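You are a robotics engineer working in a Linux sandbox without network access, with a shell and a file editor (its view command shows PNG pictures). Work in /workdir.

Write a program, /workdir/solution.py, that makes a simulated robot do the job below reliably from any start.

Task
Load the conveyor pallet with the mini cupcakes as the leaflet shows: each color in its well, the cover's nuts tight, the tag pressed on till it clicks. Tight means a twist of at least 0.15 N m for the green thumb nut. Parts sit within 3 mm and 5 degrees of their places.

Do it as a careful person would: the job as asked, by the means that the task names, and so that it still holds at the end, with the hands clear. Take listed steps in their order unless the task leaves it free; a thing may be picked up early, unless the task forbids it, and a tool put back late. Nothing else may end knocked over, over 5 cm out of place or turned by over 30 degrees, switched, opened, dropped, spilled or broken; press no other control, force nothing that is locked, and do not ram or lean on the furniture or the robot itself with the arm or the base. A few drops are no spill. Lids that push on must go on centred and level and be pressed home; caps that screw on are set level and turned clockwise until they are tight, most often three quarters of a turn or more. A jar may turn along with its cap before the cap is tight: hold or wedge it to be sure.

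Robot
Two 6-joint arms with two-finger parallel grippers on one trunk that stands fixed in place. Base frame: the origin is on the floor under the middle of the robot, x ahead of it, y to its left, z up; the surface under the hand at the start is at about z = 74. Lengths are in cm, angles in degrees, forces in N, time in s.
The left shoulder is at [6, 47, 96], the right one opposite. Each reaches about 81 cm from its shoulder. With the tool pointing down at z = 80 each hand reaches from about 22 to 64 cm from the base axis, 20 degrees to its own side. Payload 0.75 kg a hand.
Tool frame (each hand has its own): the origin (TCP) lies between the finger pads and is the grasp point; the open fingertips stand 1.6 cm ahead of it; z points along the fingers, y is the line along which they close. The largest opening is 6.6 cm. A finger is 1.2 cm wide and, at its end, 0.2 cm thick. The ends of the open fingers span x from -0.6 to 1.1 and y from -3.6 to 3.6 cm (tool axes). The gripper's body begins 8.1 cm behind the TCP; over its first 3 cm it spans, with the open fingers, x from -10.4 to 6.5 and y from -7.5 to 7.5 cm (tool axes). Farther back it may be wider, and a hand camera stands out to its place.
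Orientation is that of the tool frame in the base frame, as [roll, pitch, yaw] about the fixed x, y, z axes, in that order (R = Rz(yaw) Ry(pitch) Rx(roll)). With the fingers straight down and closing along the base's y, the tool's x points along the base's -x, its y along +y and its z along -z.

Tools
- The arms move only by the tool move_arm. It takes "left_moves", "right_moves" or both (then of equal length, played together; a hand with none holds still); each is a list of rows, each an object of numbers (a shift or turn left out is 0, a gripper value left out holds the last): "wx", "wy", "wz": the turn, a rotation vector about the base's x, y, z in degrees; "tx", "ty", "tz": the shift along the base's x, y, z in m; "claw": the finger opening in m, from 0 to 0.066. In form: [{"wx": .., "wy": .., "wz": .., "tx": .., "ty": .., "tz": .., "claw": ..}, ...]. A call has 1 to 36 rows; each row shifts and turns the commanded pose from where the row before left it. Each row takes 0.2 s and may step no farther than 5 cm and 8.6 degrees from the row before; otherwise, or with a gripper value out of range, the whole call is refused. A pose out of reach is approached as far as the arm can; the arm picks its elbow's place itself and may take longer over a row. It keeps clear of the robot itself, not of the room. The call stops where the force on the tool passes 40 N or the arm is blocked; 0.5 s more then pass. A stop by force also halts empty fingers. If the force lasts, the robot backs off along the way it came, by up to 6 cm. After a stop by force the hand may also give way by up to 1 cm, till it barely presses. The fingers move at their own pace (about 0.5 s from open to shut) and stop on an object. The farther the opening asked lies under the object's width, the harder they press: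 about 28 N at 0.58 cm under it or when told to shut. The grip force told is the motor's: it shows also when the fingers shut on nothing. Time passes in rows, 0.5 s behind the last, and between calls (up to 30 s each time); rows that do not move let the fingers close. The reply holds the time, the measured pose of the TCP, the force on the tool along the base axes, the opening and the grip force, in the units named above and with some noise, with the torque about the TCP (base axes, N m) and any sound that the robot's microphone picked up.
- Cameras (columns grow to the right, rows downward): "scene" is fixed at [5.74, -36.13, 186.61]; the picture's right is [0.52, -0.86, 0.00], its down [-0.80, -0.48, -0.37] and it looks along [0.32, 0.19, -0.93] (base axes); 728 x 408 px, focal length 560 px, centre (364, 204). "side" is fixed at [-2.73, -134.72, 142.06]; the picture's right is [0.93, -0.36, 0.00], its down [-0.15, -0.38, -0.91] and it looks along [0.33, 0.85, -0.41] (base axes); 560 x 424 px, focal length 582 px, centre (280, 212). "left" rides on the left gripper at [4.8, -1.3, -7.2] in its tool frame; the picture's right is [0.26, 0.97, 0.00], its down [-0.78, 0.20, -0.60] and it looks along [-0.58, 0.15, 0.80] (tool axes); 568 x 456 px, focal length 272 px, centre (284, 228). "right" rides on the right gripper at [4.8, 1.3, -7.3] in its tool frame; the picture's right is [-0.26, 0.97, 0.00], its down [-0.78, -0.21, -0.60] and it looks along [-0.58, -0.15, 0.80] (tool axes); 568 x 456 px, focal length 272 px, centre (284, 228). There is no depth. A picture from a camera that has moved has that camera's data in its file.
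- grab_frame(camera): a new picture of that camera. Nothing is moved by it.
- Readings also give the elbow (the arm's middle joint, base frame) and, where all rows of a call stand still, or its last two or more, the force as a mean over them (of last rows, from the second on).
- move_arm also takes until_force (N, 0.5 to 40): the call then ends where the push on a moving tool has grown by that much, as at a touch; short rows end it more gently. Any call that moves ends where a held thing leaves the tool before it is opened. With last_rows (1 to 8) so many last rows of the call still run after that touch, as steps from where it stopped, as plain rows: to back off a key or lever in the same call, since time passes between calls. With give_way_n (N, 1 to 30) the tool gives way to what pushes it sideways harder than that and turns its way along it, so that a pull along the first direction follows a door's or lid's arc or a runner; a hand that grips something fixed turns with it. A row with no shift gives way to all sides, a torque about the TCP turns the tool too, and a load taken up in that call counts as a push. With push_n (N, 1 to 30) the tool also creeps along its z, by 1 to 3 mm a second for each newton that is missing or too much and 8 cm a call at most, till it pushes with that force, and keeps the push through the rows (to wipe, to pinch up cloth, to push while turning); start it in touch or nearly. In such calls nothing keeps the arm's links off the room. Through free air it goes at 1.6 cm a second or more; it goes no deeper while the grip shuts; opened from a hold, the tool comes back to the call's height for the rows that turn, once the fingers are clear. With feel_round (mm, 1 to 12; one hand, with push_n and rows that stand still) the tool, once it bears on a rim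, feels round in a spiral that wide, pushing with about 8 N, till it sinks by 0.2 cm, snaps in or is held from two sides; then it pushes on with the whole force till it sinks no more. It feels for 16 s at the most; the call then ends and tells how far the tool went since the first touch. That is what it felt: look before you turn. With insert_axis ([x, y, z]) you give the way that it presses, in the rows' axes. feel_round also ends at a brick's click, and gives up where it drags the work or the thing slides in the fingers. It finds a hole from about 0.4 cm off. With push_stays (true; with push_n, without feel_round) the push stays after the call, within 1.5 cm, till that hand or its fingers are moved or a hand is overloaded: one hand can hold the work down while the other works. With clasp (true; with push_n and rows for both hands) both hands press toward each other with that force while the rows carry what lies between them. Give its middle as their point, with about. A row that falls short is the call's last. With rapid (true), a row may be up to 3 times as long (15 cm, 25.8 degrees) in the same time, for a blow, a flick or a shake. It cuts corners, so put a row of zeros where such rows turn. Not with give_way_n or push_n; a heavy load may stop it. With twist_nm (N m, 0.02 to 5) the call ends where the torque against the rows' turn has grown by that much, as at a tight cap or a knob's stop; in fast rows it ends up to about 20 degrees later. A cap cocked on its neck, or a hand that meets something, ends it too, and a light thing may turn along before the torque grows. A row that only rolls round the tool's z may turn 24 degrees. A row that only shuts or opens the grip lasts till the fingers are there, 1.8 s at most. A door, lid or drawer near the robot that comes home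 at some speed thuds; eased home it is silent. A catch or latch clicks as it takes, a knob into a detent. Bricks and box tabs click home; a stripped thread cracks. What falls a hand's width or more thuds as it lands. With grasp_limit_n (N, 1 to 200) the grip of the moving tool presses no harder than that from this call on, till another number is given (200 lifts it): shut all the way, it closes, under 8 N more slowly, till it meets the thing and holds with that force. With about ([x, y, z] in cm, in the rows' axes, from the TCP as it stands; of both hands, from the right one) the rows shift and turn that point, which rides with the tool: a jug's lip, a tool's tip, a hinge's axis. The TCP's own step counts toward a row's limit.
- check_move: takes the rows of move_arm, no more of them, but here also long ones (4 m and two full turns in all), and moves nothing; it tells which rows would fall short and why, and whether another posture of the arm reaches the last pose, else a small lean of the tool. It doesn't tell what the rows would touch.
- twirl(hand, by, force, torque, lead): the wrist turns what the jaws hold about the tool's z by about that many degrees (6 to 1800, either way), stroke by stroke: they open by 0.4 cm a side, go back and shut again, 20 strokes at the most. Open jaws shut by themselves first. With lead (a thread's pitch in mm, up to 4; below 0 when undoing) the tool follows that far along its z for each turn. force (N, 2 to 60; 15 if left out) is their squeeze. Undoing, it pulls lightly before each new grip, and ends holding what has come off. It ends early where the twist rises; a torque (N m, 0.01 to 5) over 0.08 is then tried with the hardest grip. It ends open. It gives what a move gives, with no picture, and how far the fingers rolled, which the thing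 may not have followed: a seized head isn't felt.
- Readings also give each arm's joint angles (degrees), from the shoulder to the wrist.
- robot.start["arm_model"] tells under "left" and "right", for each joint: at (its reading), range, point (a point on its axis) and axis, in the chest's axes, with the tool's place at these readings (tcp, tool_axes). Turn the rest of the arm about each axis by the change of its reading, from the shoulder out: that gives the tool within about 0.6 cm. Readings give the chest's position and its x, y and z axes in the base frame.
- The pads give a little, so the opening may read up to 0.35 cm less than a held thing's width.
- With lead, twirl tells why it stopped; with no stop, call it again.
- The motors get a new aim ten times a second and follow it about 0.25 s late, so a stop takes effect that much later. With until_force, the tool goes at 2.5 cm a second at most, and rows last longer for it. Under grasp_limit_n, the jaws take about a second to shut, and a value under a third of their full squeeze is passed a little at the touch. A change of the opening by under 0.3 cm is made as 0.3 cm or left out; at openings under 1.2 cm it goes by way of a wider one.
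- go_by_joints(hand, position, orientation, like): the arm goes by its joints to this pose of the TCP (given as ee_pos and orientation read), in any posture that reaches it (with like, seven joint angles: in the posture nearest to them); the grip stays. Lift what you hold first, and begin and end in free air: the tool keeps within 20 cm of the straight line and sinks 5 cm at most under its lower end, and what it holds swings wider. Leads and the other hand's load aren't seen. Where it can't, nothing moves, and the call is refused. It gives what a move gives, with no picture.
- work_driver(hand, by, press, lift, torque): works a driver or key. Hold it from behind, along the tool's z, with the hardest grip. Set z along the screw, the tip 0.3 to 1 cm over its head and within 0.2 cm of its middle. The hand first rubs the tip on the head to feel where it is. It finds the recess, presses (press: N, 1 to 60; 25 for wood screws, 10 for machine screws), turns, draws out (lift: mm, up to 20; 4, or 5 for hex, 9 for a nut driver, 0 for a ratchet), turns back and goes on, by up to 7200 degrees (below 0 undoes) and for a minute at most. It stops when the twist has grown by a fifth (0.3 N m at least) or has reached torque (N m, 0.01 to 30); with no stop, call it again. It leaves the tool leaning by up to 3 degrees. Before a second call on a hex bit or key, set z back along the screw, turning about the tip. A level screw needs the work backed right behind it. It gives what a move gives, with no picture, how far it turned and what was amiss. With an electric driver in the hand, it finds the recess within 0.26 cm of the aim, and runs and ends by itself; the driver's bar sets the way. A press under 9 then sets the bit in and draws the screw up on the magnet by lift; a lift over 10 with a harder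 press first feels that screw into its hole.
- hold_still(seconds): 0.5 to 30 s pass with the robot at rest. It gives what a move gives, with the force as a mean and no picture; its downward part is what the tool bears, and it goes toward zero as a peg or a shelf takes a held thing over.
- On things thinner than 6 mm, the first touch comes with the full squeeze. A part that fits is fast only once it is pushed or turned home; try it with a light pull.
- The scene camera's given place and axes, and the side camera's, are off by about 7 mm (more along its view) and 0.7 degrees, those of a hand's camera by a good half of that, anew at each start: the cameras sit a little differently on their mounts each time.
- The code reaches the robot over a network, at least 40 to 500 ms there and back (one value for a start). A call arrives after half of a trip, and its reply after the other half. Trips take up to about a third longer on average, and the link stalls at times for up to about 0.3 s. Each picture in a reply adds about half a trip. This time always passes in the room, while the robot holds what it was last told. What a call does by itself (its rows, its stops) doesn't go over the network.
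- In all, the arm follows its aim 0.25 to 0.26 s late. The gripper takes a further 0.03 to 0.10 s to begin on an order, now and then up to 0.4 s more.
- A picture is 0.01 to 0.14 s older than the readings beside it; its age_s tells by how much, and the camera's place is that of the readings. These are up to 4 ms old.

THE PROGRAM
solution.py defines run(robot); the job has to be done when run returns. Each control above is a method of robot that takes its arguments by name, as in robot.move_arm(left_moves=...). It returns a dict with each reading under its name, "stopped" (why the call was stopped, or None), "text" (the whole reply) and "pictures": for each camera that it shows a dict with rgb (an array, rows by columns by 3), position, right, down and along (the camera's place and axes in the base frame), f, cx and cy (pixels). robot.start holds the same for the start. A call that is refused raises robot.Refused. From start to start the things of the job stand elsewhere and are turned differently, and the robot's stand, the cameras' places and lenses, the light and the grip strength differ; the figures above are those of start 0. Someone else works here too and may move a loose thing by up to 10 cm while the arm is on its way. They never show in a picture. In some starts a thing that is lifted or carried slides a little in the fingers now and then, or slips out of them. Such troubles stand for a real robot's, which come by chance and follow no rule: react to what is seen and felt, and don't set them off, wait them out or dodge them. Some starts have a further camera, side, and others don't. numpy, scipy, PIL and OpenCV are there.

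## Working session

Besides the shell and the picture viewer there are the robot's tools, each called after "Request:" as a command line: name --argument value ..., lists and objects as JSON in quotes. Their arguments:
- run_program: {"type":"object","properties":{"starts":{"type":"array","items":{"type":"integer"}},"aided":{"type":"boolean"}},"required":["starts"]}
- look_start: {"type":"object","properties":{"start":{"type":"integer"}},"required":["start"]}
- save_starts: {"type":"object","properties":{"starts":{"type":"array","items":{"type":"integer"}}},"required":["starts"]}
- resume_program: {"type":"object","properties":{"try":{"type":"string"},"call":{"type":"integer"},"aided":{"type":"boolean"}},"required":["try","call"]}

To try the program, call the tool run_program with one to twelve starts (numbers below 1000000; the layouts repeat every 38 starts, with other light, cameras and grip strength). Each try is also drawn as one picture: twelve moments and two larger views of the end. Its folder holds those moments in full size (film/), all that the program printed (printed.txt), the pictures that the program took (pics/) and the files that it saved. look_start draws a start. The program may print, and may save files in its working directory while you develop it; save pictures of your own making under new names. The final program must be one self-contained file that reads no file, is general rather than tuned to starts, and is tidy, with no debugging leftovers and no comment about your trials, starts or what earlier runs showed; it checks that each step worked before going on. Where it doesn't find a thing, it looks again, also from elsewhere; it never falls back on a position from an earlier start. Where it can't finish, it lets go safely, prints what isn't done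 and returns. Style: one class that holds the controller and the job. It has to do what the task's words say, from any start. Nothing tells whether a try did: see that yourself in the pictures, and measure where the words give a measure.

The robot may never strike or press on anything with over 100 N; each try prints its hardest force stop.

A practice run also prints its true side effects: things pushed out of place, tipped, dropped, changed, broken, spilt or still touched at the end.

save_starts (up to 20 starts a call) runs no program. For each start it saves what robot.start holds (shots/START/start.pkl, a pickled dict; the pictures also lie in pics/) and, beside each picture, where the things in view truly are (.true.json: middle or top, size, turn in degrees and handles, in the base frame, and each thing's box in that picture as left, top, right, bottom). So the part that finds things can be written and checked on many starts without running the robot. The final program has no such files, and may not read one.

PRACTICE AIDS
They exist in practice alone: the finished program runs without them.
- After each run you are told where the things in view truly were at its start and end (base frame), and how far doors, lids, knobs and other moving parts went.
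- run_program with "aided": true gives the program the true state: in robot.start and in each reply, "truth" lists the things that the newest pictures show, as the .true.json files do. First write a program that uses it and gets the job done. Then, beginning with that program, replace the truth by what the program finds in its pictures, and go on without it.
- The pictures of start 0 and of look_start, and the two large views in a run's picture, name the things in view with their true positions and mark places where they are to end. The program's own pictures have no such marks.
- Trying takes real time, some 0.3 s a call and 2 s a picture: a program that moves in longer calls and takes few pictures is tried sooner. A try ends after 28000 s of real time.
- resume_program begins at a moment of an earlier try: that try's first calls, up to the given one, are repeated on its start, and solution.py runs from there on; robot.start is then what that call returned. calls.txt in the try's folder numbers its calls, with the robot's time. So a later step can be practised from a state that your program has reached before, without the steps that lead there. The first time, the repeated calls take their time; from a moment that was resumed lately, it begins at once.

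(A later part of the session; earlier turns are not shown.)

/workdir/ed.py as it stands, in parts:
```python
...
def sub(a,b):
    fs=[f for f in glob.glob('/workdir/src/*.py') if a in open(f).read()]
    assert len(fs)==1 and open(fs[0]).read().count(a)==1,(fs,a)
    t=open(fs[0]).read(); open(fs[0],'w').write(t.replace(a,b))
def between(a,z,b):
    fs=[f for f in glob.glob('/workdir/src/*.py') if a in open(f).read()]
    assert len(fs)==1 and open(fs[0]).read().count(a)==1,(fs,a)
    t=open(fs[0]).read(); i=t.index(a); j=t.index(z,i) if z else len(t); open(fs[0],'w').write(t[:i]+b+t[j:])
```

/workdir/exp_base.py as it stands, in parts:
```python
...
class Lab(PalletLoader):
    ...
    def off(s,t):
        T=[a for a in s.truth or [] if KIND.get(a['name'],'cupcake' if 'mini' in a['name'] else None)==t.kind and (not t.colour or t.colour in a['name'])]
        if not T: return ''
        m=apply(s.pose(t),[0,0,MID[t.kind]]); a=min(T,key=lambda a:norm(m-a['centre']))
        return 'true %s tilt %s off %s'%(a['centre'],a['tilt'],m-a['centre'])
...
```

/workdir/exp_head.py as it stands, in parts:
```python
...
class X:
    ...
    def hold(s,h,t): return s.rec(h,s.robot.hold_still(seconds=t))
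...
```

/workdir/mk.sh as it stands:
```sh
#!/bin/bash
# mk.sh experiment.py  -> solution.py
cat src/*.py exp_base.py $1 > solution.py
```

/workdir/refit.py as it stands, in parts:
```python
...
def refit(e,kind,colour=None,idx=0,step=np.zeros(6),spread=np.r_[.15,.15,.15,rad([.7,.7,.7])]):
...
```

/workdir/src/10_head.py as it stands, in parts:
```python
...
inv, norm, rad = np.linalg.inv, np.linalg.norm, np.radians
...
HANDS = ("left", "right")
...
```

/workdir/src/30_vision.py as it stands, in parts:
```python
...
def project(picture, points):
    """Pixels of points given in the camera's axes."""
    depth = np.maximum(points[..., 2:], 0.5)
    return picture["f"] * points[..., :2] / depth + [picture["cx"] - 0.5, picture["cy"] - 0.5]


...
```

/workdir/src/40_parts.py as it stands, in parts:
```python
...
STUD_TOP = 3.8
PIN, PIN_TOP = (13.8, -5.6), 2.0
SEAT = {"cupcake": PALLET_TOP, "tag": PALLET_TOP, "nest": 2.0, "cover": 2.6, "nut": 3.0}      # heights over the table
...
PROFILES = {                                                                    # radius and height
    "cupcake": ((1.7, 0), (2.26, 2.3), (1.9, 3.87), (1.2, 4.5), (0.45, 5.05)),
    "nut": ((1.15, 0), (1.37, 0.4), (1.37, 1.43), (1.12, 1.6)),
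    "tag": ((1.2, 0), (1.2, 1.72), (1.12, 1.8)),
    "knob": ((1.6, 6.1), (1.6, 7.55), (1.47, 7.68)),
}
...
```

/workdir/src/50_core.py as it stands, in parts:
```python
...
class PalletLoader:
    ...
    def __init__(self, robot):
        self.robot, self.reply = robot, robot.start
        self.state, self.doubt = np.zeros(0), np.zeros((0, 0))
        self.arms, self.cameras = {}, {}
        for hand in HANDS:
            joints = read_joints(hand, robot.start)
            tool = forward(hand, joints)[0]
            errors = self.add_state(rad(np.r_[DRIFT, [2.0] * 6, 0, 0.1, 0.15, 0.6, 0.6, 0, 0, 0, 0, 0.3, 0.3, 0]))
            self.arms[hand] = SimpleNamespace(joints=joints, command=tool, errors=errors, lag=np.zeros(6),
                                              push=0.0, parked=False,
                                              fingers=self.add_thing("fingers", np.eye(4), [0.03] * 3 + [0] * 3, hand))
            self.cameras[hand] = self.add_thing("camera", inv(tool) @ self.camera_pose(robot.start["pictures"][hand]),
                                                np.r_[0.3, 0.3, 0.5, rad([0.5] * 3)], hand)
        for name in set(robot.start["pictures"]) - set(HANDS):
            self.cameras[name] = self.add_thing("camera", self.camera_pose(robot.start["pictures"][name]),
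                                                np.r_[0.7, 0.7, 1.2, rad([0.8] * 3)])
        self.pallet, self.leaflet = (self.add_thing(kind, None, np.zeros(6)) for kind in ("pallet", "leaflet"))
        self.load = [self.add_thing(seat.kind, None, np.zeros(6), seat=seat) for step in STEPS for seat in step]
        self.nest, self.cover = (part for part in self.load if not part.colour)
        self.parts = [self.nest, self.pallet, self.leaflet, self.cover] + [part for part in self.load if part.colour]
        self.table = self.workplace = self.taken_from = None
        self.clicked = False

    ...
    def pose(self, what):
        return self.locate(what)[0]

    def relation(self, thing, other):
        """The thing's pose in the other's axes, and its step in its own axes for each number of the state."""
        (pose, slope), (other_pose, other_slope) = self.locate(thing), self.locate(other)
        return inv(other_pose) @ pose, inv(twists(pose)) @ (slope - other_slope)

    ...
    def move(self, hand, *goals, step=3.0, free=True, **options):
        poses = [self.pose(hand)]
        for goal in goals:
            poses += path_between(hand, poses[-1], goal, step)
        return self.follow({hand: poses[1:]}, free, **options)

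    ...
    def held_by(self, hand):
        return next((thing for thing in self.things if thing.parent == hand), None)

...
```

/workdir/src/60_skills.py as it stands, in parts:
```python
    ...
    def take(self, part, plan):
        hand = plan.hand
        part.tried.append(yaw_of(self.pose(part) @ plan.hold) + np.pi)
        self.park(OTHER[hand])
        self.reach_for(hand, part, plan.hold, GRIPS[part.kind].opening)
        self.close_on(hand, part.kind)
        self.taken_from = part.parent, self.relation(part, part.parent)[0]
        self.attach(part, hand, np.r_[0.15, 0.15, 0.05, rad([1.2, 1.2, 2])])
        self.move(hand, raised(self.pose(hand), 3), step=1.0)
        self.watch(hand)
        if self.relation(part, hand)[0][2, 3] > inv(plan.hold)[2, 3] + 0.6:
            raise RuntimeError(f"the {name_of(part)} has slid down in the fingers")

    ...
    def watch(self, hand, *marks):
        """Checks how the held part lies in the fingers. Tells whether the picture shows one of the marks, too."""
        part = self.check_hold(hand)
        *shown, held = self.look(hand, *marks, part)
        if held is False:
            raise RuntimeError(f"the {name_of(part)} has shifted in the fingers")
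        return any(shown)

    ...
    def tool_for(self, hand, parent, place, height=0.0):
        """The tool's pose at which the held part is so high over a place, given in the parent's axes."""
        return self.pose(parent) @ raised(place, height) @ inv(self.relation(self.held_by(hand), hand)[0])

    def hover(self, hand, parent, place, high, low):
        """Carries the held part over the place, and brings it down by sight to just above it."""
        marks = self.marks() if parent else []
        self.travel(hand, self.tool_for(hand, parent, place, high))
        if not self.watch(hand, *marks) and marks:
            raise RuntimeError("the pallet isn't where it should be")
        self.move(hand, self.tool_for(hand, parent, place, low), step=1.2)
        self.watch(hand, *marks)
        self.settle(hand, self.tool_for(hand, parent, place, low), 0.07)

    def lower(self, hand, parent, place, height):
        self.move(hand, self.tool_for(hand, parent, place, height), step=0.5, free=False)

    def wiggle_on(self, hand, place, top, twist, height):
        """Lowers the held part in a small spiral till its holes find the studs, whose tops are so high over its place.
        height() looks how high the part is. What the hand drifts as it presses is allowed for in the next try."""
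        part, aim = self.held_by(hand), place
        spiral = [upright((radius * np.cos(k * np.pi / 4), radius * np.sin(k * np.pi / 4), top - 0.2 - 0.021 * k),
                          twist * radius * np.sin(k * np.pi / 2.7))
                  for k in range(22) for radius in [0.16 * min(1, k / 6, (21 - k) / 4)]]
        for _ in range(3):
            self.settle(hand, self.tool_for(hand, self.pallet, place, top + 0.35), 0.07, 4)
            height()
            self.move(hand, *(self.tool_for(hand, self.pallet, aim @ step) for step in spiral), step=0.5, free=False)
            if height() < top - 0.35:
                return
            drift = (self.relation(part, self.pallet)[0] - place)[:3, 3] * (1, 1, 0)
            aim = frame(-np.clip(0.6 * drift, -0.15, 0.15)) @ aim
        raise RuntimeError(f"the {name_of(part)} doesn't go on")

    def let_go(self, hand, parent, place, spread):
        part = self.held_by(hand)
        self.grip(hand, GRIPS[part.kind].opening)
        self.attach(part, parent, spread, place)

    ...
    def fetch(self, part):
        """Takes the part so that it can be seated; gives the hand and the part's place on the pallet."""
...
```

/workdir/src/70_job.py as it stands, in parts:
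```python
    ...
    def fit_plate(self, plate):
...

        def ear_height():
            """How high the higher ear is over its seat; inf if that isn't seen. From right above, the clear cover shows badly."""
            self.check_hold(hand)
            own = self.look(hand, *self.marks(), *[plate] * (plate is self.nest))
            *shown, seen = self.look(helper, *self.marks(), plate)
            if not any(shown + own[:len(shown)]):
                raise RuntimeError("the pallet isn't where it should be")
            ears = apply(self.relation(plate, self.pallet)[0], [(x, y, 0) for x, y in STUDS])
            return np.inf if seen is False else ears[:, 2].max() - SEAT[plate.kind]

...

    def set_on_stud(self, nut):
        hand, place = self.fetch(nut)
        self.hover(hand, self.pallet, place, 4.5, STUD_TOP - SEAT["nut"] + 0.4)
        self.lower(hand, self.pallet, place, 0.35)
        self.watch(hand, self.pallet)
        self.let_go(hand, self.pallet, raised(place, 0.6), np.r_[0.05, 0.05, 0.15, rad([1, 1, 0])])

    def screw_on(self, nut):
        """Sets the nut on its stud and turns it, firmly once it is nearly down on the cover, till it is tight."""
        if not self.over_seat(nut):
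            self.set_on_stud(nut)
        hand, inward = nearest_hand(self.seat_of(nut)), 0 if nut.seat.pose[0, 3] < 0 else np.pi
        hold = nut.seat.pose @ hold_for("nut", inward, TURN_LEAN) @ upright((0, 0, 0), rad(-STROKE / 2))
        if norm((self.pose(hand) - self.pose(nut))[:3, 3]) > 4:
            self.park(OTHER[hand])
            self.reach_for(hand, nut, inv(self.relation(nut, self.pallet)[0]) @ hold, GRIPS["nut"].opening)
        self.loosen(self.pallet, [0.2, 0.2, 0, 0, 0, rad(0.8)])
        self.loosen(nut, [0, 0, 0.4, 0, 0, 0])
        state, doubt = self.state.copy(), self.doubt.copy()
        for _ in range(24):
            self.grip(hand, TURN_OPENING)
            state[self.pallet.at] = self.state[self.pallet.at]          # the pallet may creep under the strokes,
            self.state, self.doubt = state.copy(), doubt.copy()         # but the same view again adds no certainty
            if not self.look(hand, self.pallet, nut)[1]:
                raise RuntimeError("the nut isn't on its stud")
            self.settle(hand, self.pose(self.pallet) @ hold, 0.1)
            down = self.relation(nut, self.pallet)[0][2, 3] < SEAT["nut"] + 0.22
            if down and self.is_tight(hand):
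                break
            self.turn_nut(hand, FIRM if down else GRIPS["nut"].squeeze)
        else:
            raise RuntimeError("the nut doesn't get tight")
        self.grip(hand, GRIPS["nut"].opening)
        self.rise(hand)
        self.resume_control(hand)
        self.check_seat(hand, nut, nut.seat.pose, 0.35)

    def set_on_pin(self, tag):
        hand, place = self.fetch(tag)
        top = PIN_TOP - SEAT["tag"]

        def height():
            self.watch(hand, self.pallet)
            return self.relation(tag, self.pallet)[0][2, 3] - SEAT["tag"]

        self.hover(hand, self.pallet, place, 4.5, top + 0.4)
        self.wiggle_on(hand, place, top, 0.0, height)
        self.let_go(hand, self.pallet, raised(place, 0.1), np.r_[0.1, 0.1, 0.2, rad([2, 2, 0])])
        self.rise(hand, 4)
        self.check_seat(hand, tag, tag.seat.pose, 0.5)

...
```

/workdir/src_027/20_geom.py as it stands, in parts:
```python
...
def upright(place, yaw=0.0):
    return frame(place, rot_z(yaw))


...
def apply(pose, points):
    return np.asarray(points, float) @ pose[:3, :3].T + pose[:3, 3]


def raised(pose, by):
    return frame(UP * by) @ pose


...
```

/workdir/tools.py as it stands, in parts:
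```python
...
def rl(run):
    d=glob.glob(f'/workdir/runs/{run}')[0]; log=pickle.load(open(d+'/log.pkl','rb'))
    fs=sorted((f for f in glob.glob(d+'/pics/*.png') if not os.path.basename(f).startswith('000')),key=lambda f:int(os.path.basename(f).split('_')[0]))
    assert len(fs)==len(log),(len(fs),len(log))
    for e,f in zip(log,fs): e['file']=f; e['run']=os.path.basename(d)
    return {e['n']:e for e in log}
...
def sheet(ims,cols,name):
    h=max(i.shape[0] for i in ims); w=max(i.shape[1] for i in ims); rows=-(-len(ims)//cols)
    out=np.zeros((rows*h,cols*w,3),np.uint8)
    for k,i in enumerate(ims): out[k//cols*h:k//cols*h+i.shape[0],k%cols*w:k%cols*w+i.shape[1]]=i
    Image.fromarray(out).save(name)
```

View /tmp/a.png

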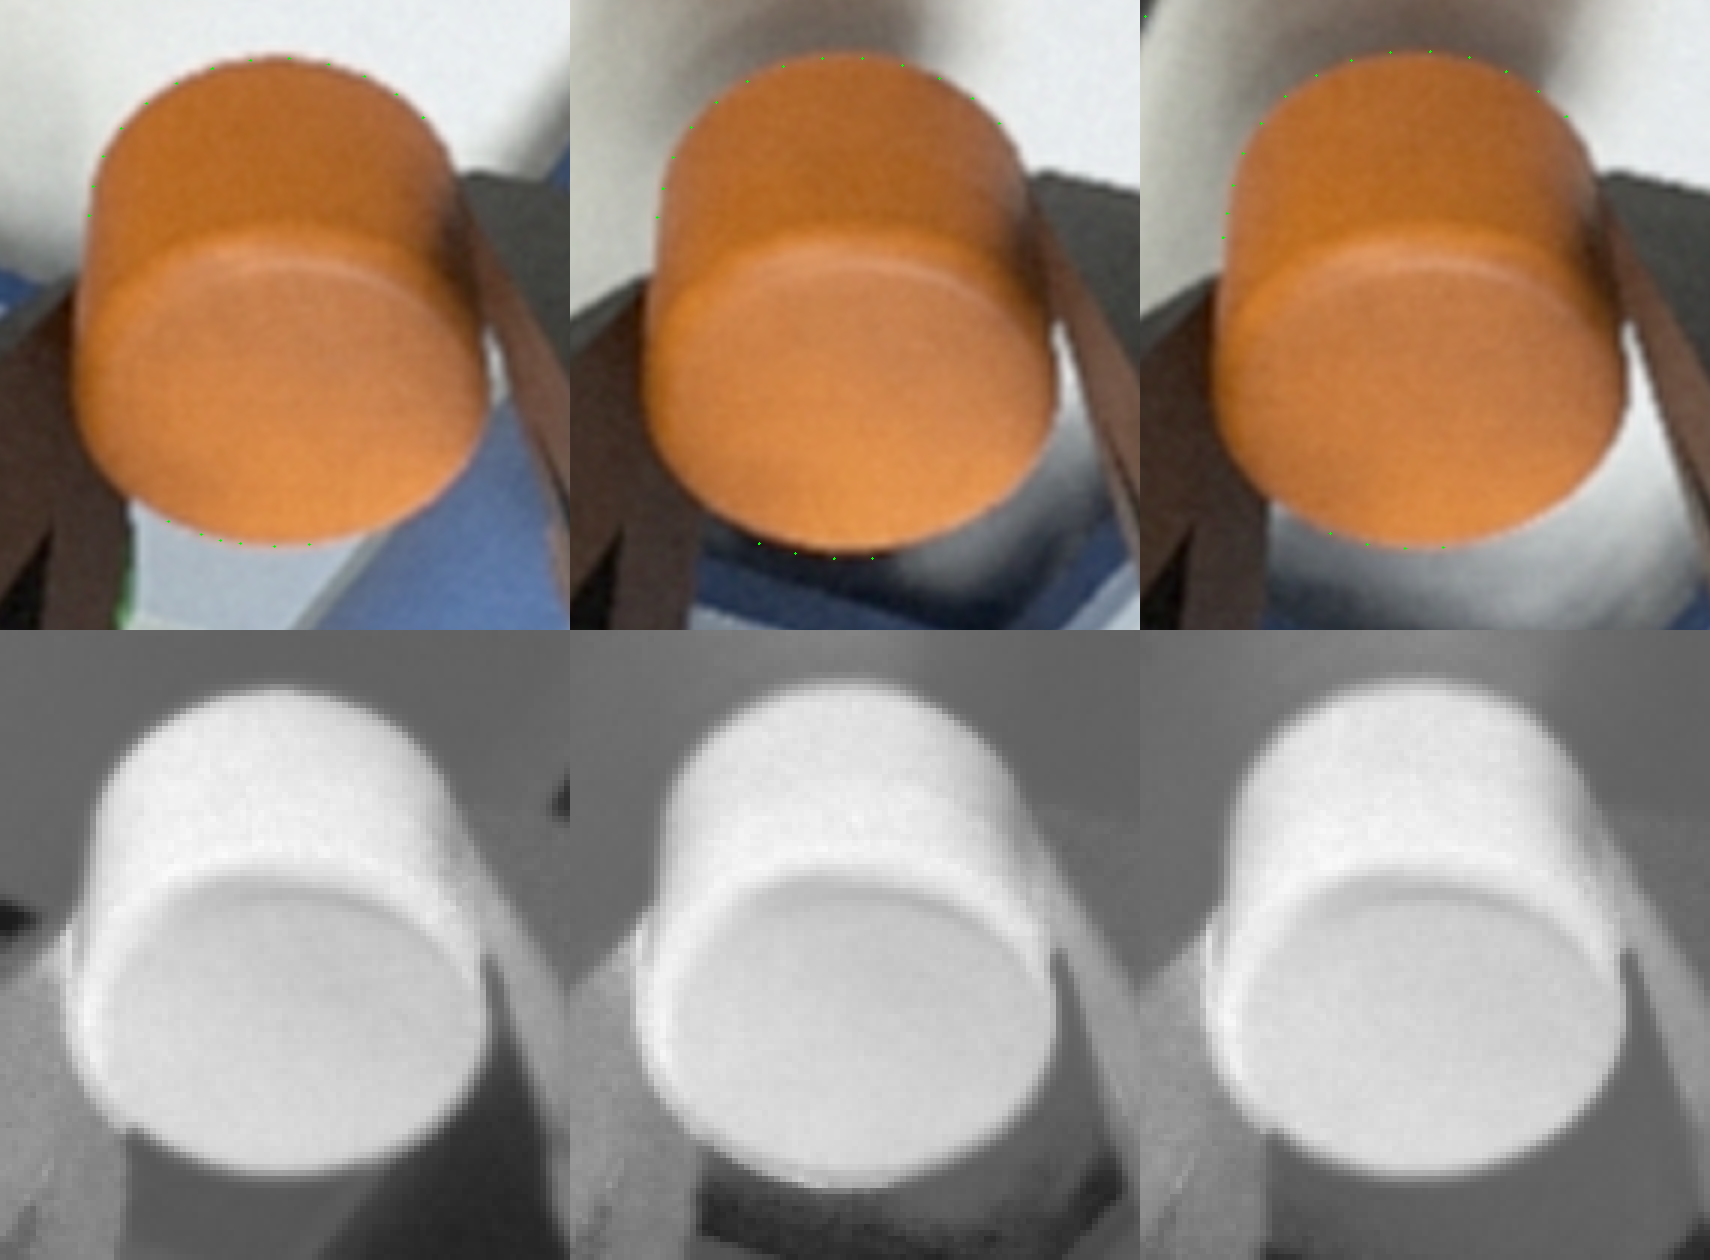

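```bash
cd /workdir && cat ed.py && cp -r src src_030 && cat > p.py <<'E'
from ed import *
sub('''    "nut": ((1.15, 0), (1.37, 0.4), (1.37, 1.43), (1.12, 1.6)),''','''    "nut": ((1.37, 0.4), (1.37, 1.43), (1.12, 1.6)),''')
sub('''        self.table = self.workplace = self.taken_from = None
''','''        self.table = self.workplace = self.taken_from = self.hold = None
''')
sub('''        self.taken_from = part.parent, self.relation(part, part.parent)[0]
''','''        self.taken_from, self.hold = (part.parent, self.relation(part, part.parent)[0]), plan.hold
''')
sub('''        """The tool's pose at which the held part is so high over a place, given in the parent's axes."""
        return self.pose(parent) @ raised(place, height) @ inv(self.relation(self.held_by(hand), hand)[0])
''','''        """The tool's pose at which the held part is so high over a place, given in the parent's axes."""
        part = self.held_by(hand)
        held = self.relation(part, hand)[0]
        if part.colour:                     # the tilt of a small part shows too badly to be made up for
            held[:3, :3] = self.hold[:3, :3].T
        return self.pose(parent) @ raised(place, height) @ inv(held)

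    def height_of(self, hand):
        """Looks how high the held part is over its seat."""
        part = self.held_by(hand)
        self.watch(hand, self.pallet)
        return self.relation(part, self.pallet)[0][2, 3] - SEAT[part.kind]
''')
between('''    def wiggle_on(self''','''        part, aim = self.held_by(hand), place''','''    def wiggle_on(self, hand, place, top, sunk, height, twist=0.0):
        """Lowers the held part in a small spiral till it has sunk so far over the studs, whose tops are so high over its
        place. height(hand) looks how high the part is. What the hand drifts as it presses is allowed for in the next try."""
''')
sub('''            height()
            self.move(hand, *(self.tool_for''','''            height(hand)
            self.move(hand, *(self.tool_for''')
sub('''            if height() < top - 0.35:''','''            if height(hand) < top - sunk:''')
sub('''        def ear_height():''','''        def ear_height(hand):''')
sub('''        ear_height()
        self.move(hand, self.tool_for(hand, self.pallet, place, top + 0.9), step=1.2)
        ear_height()
        self.wiggle_on(hand, place, top, rad(3), ear_height)
        self.lower(hand, self.pallet, place, -0.25)
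        if ear_height() > 0.45:''','''        ear_height(hand)
        self.move(hand, self.tool_for(hand, self.pallet, place, top + 0.9), step=1.2)
        ear_height(hand)
        self.wiggle_on(hand, place, top, 0.35, ear_height, rad(3))
        self.lower(hand, self.pallet, place, -0.25)
        if ear_height(hand) > 0.45:''')
between('''    def set_on_stud(self''','''    def screw_on(self''','''    def set_on_stud(self, nut):
        hand, place = self.fetch(nut)
        top = STUD_TOP - SEAT["nut"]
        self.hover(hand, self.pallet, place, 4.5, top + 0.35)
        self.wiggle_on(hand, place, top, 0.1, self.height_of)
        self.lower(hand, self.pallet, place, top - 0.3)
        self.let_go(hand, self.pallet, raised(place, top - 0.2), np.r_[0.05, 0.05, 0.15, rad([1, 1, 0])])

''')
between('''        top = PIN_TOP - SEAT["tag"]''','''        self.let_go(hand, self.pallet, raised(place, 0.1)''','''        top = PIN_TOP - SEAT["tag"]
        self.hover(hand, self.pallet, place, 4.5, top + 0.35)
        self.wiggle_on(hand, place, top, 0.35, self.height_of)
''')
E
python p.py && diff -r src_030 src | grep '^[<>]' | cut -c1-150
```

```text
import glob
def sub(a,b):
    fs=[f for f in glob.glob('/workdir/src/*.py') if a in open(f).read()]
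    assert len(fs)==1 and open(fs[0]).read().count(a)==1,(fs,a)
    t=open(fs[0]).read(); open(fs[0],'w').write(t.replace(a,b))
def between(a,z,b):
    fs=[f for f in glob.glob('/workdir/src/*.py') if a in open(f).read()]
    assert len(fs)==1 and open(fs[0]).read().count(a)==1,(fs,a)
    t=open(fs[0]).read(); i=t.index(a); j=t.index(z,i) if z else len(t); open(fs[0],'w').write(t[:i]+b+t[j:])
<     "nut": ((1.15, 0), (1.37, 0.4), (1.37, 1.43), (1.12, 1.6)),
>     "nut": ((1.37, 0.4), (1.37, 1.43), (1.12, 1.6)),
<         self.table = self.workplace = self.taken_from = None
>         self.table = self.workplace = self.taken_from = self.hold = None
<         self.taken_from = part.parent, self.relation(part, part.parent)[0]
>         self.taken_from, self.hold = (part.parent, self.relation(part, part.parent)[0]), plan.hold
<         return self.pose(parent) @ raised(place, height) @ inv(self.relation(self.held_by(hand), hand)[0])
>         part = self.held_by(hand)
>         held = self.relation(part, hand)[0]
>         if part.colour:                     # the tilt of a small part shows too badly to be made up for
>             held[:3, :3] = self.hold[:3, :3].T
>         return self.pose(parent) @ raised(place, height) @ inv(held)
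> 
>     def height_of(self, hand):
>         """Looks how high the held part is over its seat."""
>         part = self.held_by(hand)
>         self.watch(hand, self.pallet)
>         return self.relation(part, self.pallet)[0][2, 3] - SEAT[part.kind]
<     def wiggle_on(self, hand, place, top, twist, height):
<         """Lowers the held part in a small spiral till its holes find the studs, whose tops are so high over its place.
<         height() looks how high the part is. What the hand drifts as it presses is allowed for in the next try."""
>     def wiggle_on(self, hand, place, top, sunk, height, twist=0.0):
>         """Lowers the held part in a small spiral till it has sunk so far over the studs, whose tops are so high over its
>         place. height(hand) looks how high the part is. What the hand drifts as it presses is allowed for in the next try."""
<             height()
>             height(hand)
<             if height() < top - 0.35:
>             if height(hand) < top - sunk:
<         def ear_height():
>         def ear_height(hand):
<         ear_height()
>         ear_height(hand)
<         ear_height()
<         self.wiggle_on(hand, place, top, rad(3), ear_height)
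>         ear_height(hand)
>         self.wiggle_on(hand, place, top, 0.35, ear_height, rad(3))
<         if ear_height() > 0.45:
>         if ear_height(hand) > 0.45:
<         self.hover(hand, self.pallet, place, 4.5, STUD_TOP - SEAT["nut"] + 0.4)
<         self.lower(hand, self.pallet, place, 0.35)
<         self.watch(hand, self.pallet)
<         self.let_go(hand, self.pallet, raised(place, 0.6), np.r_[0.05, 0.05, 0.15, rad([1, 1, 0])])
>         top = STUD_TOP - SEAT["nut"]
>         self.hover(hand, self.pallet, place, 4.5, top + 0.35)
>         self.wiggle_on(hand, place, top, 0.1, self.height_of)
>         self.lower(hand, self.pallet, place, top - 0.3)
>         self.let_go(hand, self.pallet, raised(place, top - 0.2), np.r_[0.05, 0.05, 0.15, rad([1, 1, 0])])
< 
<         def height():
<             self.watch(hand, self.pallet)
<             return self.relation(tag, self.pallet)[0][2, 3] - SEAT["tag"]
< 
<         self.hover(hand, self.pallet, place, 4.5, top + 0.4)
<         self.wiggle_on(hand, place, top, 0.0, height)
>         self.hover(hand, self.pallet, place, 4.5, top + 0.35)
>         self.wiggle_on(hand, place, top, 0.35, self.height_of)
```

```bash
cd /workdir && cat > np_.py <<'E'
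from refit import *
import refit as R
prof={'old':((1.15,0),(1.37,.4),(1.37,1.43),(1.12,1.6)),'a':((1.37,.4),(1.37,1.43),(1.12,1.6)),'b':((1.3,.4),(1.36,.5),(1.36,1.47),(1.18,1.6)),'c':((1.25,.3),(1.37,.45),(1.37,1.43),(1.12,1.6)),'d':((1.37,.3),(1.37,1.43),(1.12,1.6))}
res={k:{} for k in prof}
for r in ('030_start3','030_start21','030_start29','030_start33','030_start20','030_start15'):
    L=rl(r); cnt={}
    for n,e in L.items():
        if e['cam'] in HANDS and any(k=='nut' and ok for k,ok,f in e['fits']):
            tag=e['tag'].split('<')[0]
            cnt[tag]=cnt.get(tag,0)+1
            if tag=='screw_on' and cnt[tag]%4: continue
            N=[t for t in e['things'] if t[0]=='nut']
            px0=[f for k,ok,f in e['fits'] if k=='nut'][0][0].mean(0)
            idx=int(np.argmin([norm(project(e['pic'],apply(inv(e['eye'])@t[2],[[0,0,.8]]))[0]-px0) for t in N]))
            for k,p in prof.items():
                PROFILES['nut']=p
                f=refit(e,'nut',idx=idx,spread=np.r_[.1,.1,.1,rad([.3,.3,.3])])
                if f: res[k].setdefault(tag,[]).append((f.part,np.sqrt(np.mean(np.minimum(f.miss**2,9))),f.off[2],f.bias))
            e['pic'].pop('rgb')
for k in prof:
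    for tag,v in res[k].items(): print(k,tag,len(v),np.mean(v,0),np.min(v,0)[0].round(2))
E
python np_.py
```

```text
old reach_for 65 [0.98 0.79 0.01 0.12] 0.71
old watch 72 [ 0.98  0.55 -0.02 -0.08] 0.81
old screw_on 33 [ 1.    0.63 -0.03 -0.15] 0.97
old check_seat 11 [ 1.    0.47 -0.03 -0.24] 1.0
old set_down 8 [1.   0.68 0.02 0.15] 0.97
old recheck 3 [ 0.76  1.46  0.   -0.3 ] 0.75
a reach_for 65 [0.99 0.7  0.01 0.2 ] 0.85
a watch 72 [ 0.98  0.52 -0.02 -0.  ] 0.61
a screw_on 33 [ 1.    0.63 -0.03 -0.15] 0.97
a check_seat 11 [ 1.    0.47 -0.03 -0.24] 1.0
a set_down 8 [1.   0.65 0.02 0.19] 0.97
a recheck 3 [ 0.76  1.41 -0.   -0.28] 0.74
b reach_for 65 [0.99 0.7  0.01 0.29] 0.73
b watch 72 [ 0.97  0.52 -0.02  0.1 ] 0.52
b screw_on 33 [ 1.    0.57 -0.03 -0.04] 0.97
b check_seat 11 [ 1.    0.42 -0.02 -0.14] 1.0
b set_down 8 [1.   0.69 0.02 0.29] 0.97
b recheck 3 [ 0.77  1.45 -0.02 -0.22] 0.77
c reach_for 65 [0.99 0.68 0.01 0.24] 0.83
c watch 72 [ 0.98  0.5  -0.01  0.07] 0.47
c screw_on 33 [ 1.    0.56 -0.02 -0.09] 0.97
c check_seat 11 [ 1.    0.42 -0.02 -0.21] 1.0
c set_down 8 [1.   0.66 0.02 0.23] 0.97
c recheck 3 [ 0.77  1.47 -0.01 -0.25] 0.77
d reach_for 65 [0.98 0.77 0.01 0.07] 0.88
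d watch 72 [ 0.99  0.53 -0.03 -0.14] 0.83
d screw_on 33 [ 0.99  0.82 -0.04 -0.25] 0.97
d check_seat 11 [ 1.    0.58 -0.03 -0.29] 1.0
d set_down 8 [1.   0.72 0.01 0.06] 1.0
d recheck 3 [ 0.75  1.32  0.   -0.3 ] 0.75
```

```bash
cd /workdir && cat > np2.py <<'E'
from refit import *
rows=[]
for r in ('030_start3','030_start21','030_start29','030_start33','030_start20','030_start15'):
    L=rl(r)
    for n,e in L.items():
        if e['cam'] in HANDS and any(k=='nut' and ok for k,ok,f in e['fits']) and e['tag'].startswith('watch'):
            N=[t for t in e['things'] if t[0]=='nut']
            px0=[f for k,ok,f in e['fits'] if k=='nut'][0][0].mean(0)
            idx=int(np.argmin([norm(project(e['pic'],apply(inv(e['eye'])@t[2],[[0,0,.8]]))[0]-px0) for t in N]))
            f=refit(e,'nut',idx=idx,spread=np.r_[.1,.1,.1,rad([.3,.3,.3])])
            rows.append((f.part,r,n,e,f,px0))
rows.sort(key=lambda a:a[0]); ims=[]
for p,r,n,e,f,c in rows[:6]:
    print(r,n,round(p,2),f.off[:3])
    im=cv2.resize((255*(e['pic']['rgb']/255.)**.8).astype(np.uint8),None,fx=4,fy=4,interpolation=cv2.INTER_CUBIC)
    for u,g in zip(f.edge.pixels,f.good): cv2.circle(im,tuple(int(x) for x in (u+.5)*4),2,(255,255,0) if g else (255,0,0),-1)
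    x,y=273,185
    ims.append(im[(y-60)*4:(y+60)*4,(x-65)*4:(x+65)*4] if e['cam']=='right' else im[(y-60)*4:(y+60)*4,(x-45)*4:(x+85)*4])
sheet(ims,3,'/tmp/a.png')
E
python np2.py
```

```text
030_start29 32 0.61 [-0.09  0.13 -0.15]
030_start29 31 0.61 [-0.09  0.14 -0.14]
030_start15 30 0.73 [-0.16 -0.05 -0.1 ]
030_start15 31 0.74 [-0.15 -0.06 -0.1 ]
030_start29 30 0.88 [-0.14  0.16 -0.06]
030_start20 141 0.95 [ 0.    0.03 -0.05]
```

View /tmp/a.png

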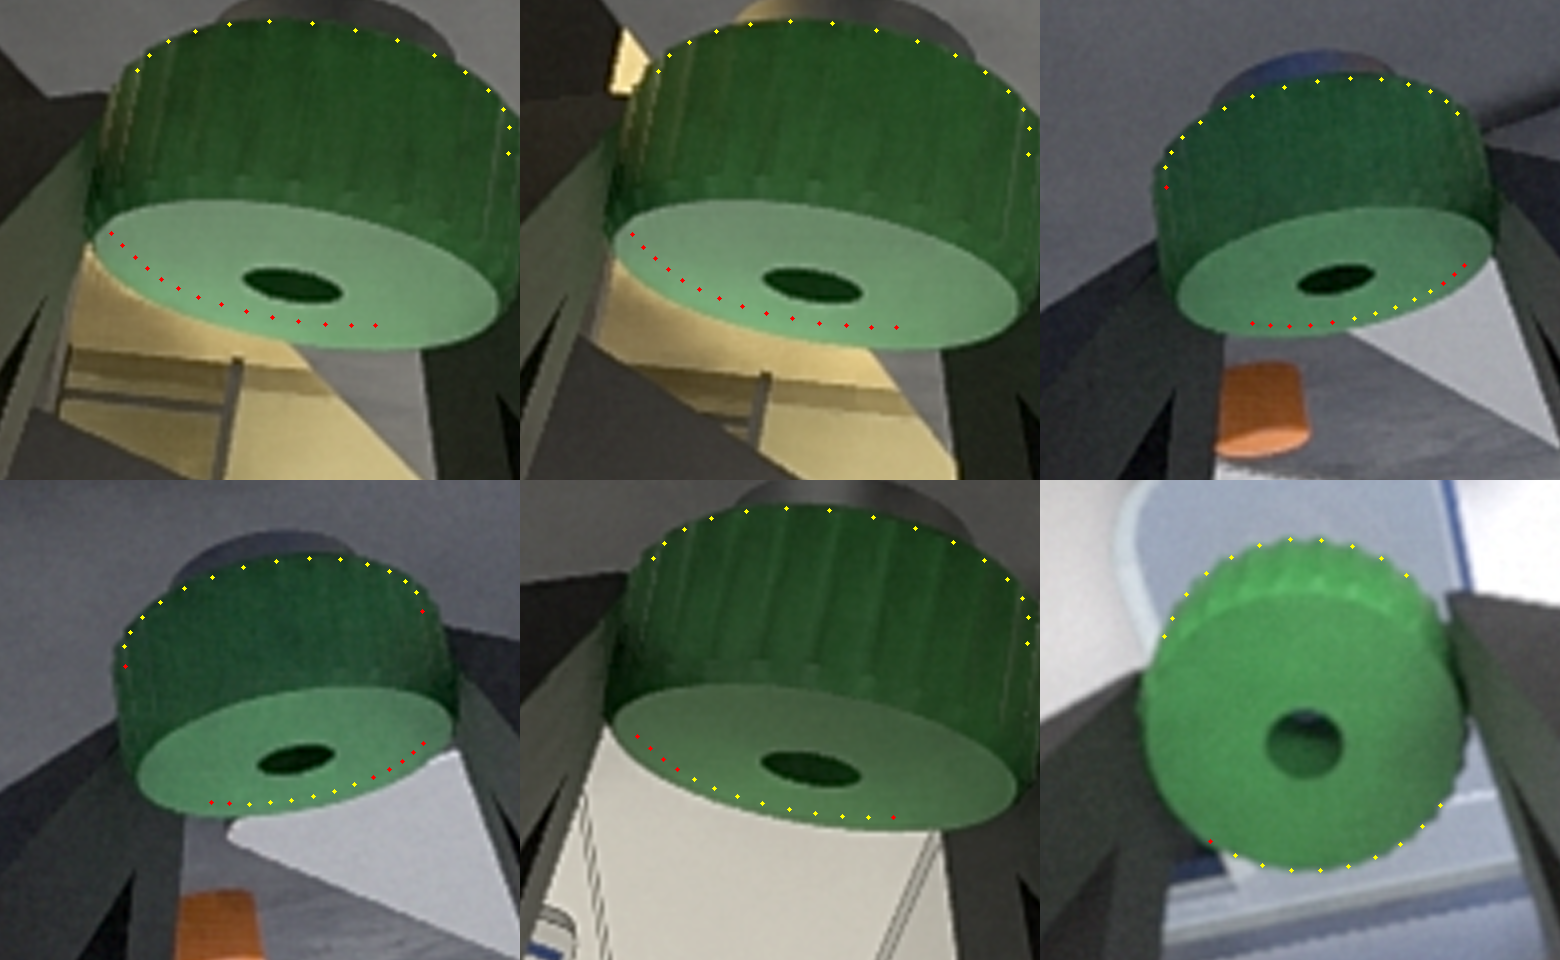

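```bash
cd /workdir && cat > np3.py <<'E'
from refit import *
items=[]
for r in ('030_start3','030_start21','030_start29','030_start33','030_start20','030_start15'):
    L=rl(r); k0=0
    for n,e in L.items():
        if e['cam'] in HANDS and any(k=='nut' and f for k,ok,f in e['fits']):
            N=[i for i,t in enumerate(e['things']) if t[0]=='nut']
            px0=[f for k,ok,f in e['fits'] if k=='nut'][0][0].mean(0)
            idx=int(np.argmin([norm(project(e['pic'],apply(inv(e['eye'])@e['things'][i][2],[[0,0,.8]]))[0]-px0) for i in N]))
            P=e['things'][N[idx]][2]; c=apply(P,[0,0,.8])
            T=[a for a in e['truth'] if 'nut' in a['name']]
            if not T: continue
            a=min(T,key=lambda a:norm(c-a['centre']))
            d=e['eye'][:3,3]-c; el=np.degrees(np.arcsin(d[2]/norm(d)))
            if a['tilt']>1 or norm(d)>13: continue
            k0+=1
            if el>45 and k0%6: continue
            e['things'][N[idx]]=('nut','green',upright(c-[0,0,.8]))
            items.append((el,e,idx))
print(len(items),sorted(round(i[0]) for i in items),a['size'])
def score(p):
    PROFILES['nut']=p; o=[]
    for el,e,idx in items:
        f=refit(e,'nut',idx=idx,spread=np.r_[.15,.15,.15,rad([.3,.3,.3])])
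        if f: o.append((el,np.sqrt(np.mean(np.minimum(f.miss**2,16))),f.bias,f.off[2],norm(f.off[:2])))
    o=np.array(o); lo=o[:,0]<45
    return o[lo,1:].mean(0),o[~lo,1:].mean(0)
for p in [((1.15,0),(1.37,.4),(1.37,1.43),(1.12,1.6)),((1.37,.4),(1.37,1.43),(1.12,1.6)),((1.37,.4),(1.37,1.43),(1.24,1.6)),((1.37,.4),(1.37,1.35),(1.24,1.6)),((1.37,.3),(1.37,1.4),(1.24,1.6)),((1.25,.3),(1.37,.45),(1.37,1.4),(1.24,1.6)),((1.25,.4),(1.37,.55),(1.37,1.4),(1.24,1.6)),((1.25,.35),(1.38,.5),(1.38,1.45),(1.25,1.6))]:
    print(p,*score(p))
E
python np3.py
```

```text
55 [22, 23, 24, 24, 25, 25, 25, 25, 32, 33, 33, 34, 34, 35, 40, 41, 41, 42, 44, 45, 45, 53, 54, 54, 55, 55, 56, 56, 56, 56, 56, 56, 56, 57, 57, 57, 57, 58, 58, 58, 58, 58, 59, 59, 60, 60, 60, 60, 61, 61, 61, 61, 61, 63, 63] [2.8, 2.6, 1.6]
((1.15, 0), (1.37, 0.4), (1.37, 1.43), (1.12, 1.6)) [ 1.36 -0.07 -0.02  0.04] [ 0.59 -0.09 -0.04  0.03]
((1.37, 0.4), (1.37, 1.43), (1.12, 1.6)) [0.73 0.2  0.01 0.13] [ 0.59 -0.09 -0.04  0.03]
((1.37, 0.4), (1.37, 1.43), (1.24, 1.6)) [ 0.79  0.06 -0.05  0.1 ] [ 0.59 -0.1  -0.05  0.04]
((1.37, 0.4), (1.37, 1.35), (1.24, 1.6)) [ 0.86  0.06 -0.05  0.1 ] [ 0.69 -0.06 -0.03  0.03]
((1.37, 0.3), (1.37, 1.4), (1.24, 1.6)) [ 1.09 -0.13 -0.06  0.09] [ 0.76 -0.15 -0.06  0.07]
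((1.25, 0.3), (1.37, 0.45), (1.37, 1.4), (1.24, 1.6)) [ 0.82  0.09 -0.04  0.1 ] [ 0.57 -0.04 -0.02  0.02]
((1.25, 0.4), (1.37, 0.55), (1.37, 1.4), (1.24, 1.6)) [ 0.72  0.28 -0.02  0.21] [0.56 0.04 0.01 0.04]
((1.25, 0.35), (1.38, 0.5), (1.38, 1.45), (1.25, 1.6)) [ 0.65  0.16 -0.04  0.14] [ 0.52 -0.1  -0.06  0.02]
```

```bash
cd /workdir && sed -i '$d' np3.py && sed -i '$d' np3.py && cat >> np3.py <<'E'
for p in [((1.25,.4),(1.38,.53),(1.38,1.47),(1.25,1.6)),((1.25,.4),(1.37,.5),(1.37,1.48),(1.25,1.6)),((1.2,.35),(1.37,.5),(1.37,1.45),(1.2,1.6)),((1.25,.35),(1.36,.5),(1.36,1.45),(1.25,1.6)),((1.3,.4),(1.37,.5),(1.37,1.45),(1.2,1.6)),((1.25,.35),(1.37,.5),(1.37,1.45),(1.22,1.58))]:
    print(p,*score(p))
E
python np3.py | tail -6
```

```text
((1.25, 0.4), (1.38, 0.53), (1.38, 1.47), (1.25, 1.6)) [ 0.64  0.22 -0.04  0.18] [ 0.53 -0.1  -0.07  0.02]
((1.25, 0.4), (1.37, 0.5), (1.37, 1.48), (1.25, 1.6)) [ 0.69  0.21 -0.04  0.17] [ 0.54 -0.09 -0.06  0.02]
((1.2, 0.35), (1.37, 0.5), (1.37, 1.45), (1.2, 1.6)) [ 0.77  0.26 -0.02  0.18] [ 0.53 -0.04 -0.03  0.02]
((1.25, 0.35), (1.36, 0.5), (1.36, 1.45), (1.25, 1.6)) [ 0.76  0.19 -0.03  0.16] [ 0.53  0.   -0.01  0.03]
((1.3, 0.4), (1.37, 0.5), (1.37, 1.45), (1.2, 1.6)) [ 0.68  0.25 -0.01  0.17] [ 0.53 -0.04 -0.03  0.02]
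((1.25, 0.35), (1.37, 0.5), (1.37, 1.45), (1.22, 1.58)) [ 0.69  0.25 -0.    0.18] [ 0.53 -0.04 -0.03  0.02]
```

```bash
cd /workdir && cat > p.py <<'E'
from ed import *
sub('''    "nut": ((1.37, 0.4), (1.37, 1.43), (1.12, 1.6)),''','''    "nut": ((1.3, 0.4), (1.37, 0.5), (1.37, 1.45), (1.2, 1.6)),''')
E
python p.py && ./mk.sh e0.py && python -c "import solution"
```

```text
(no output)
```

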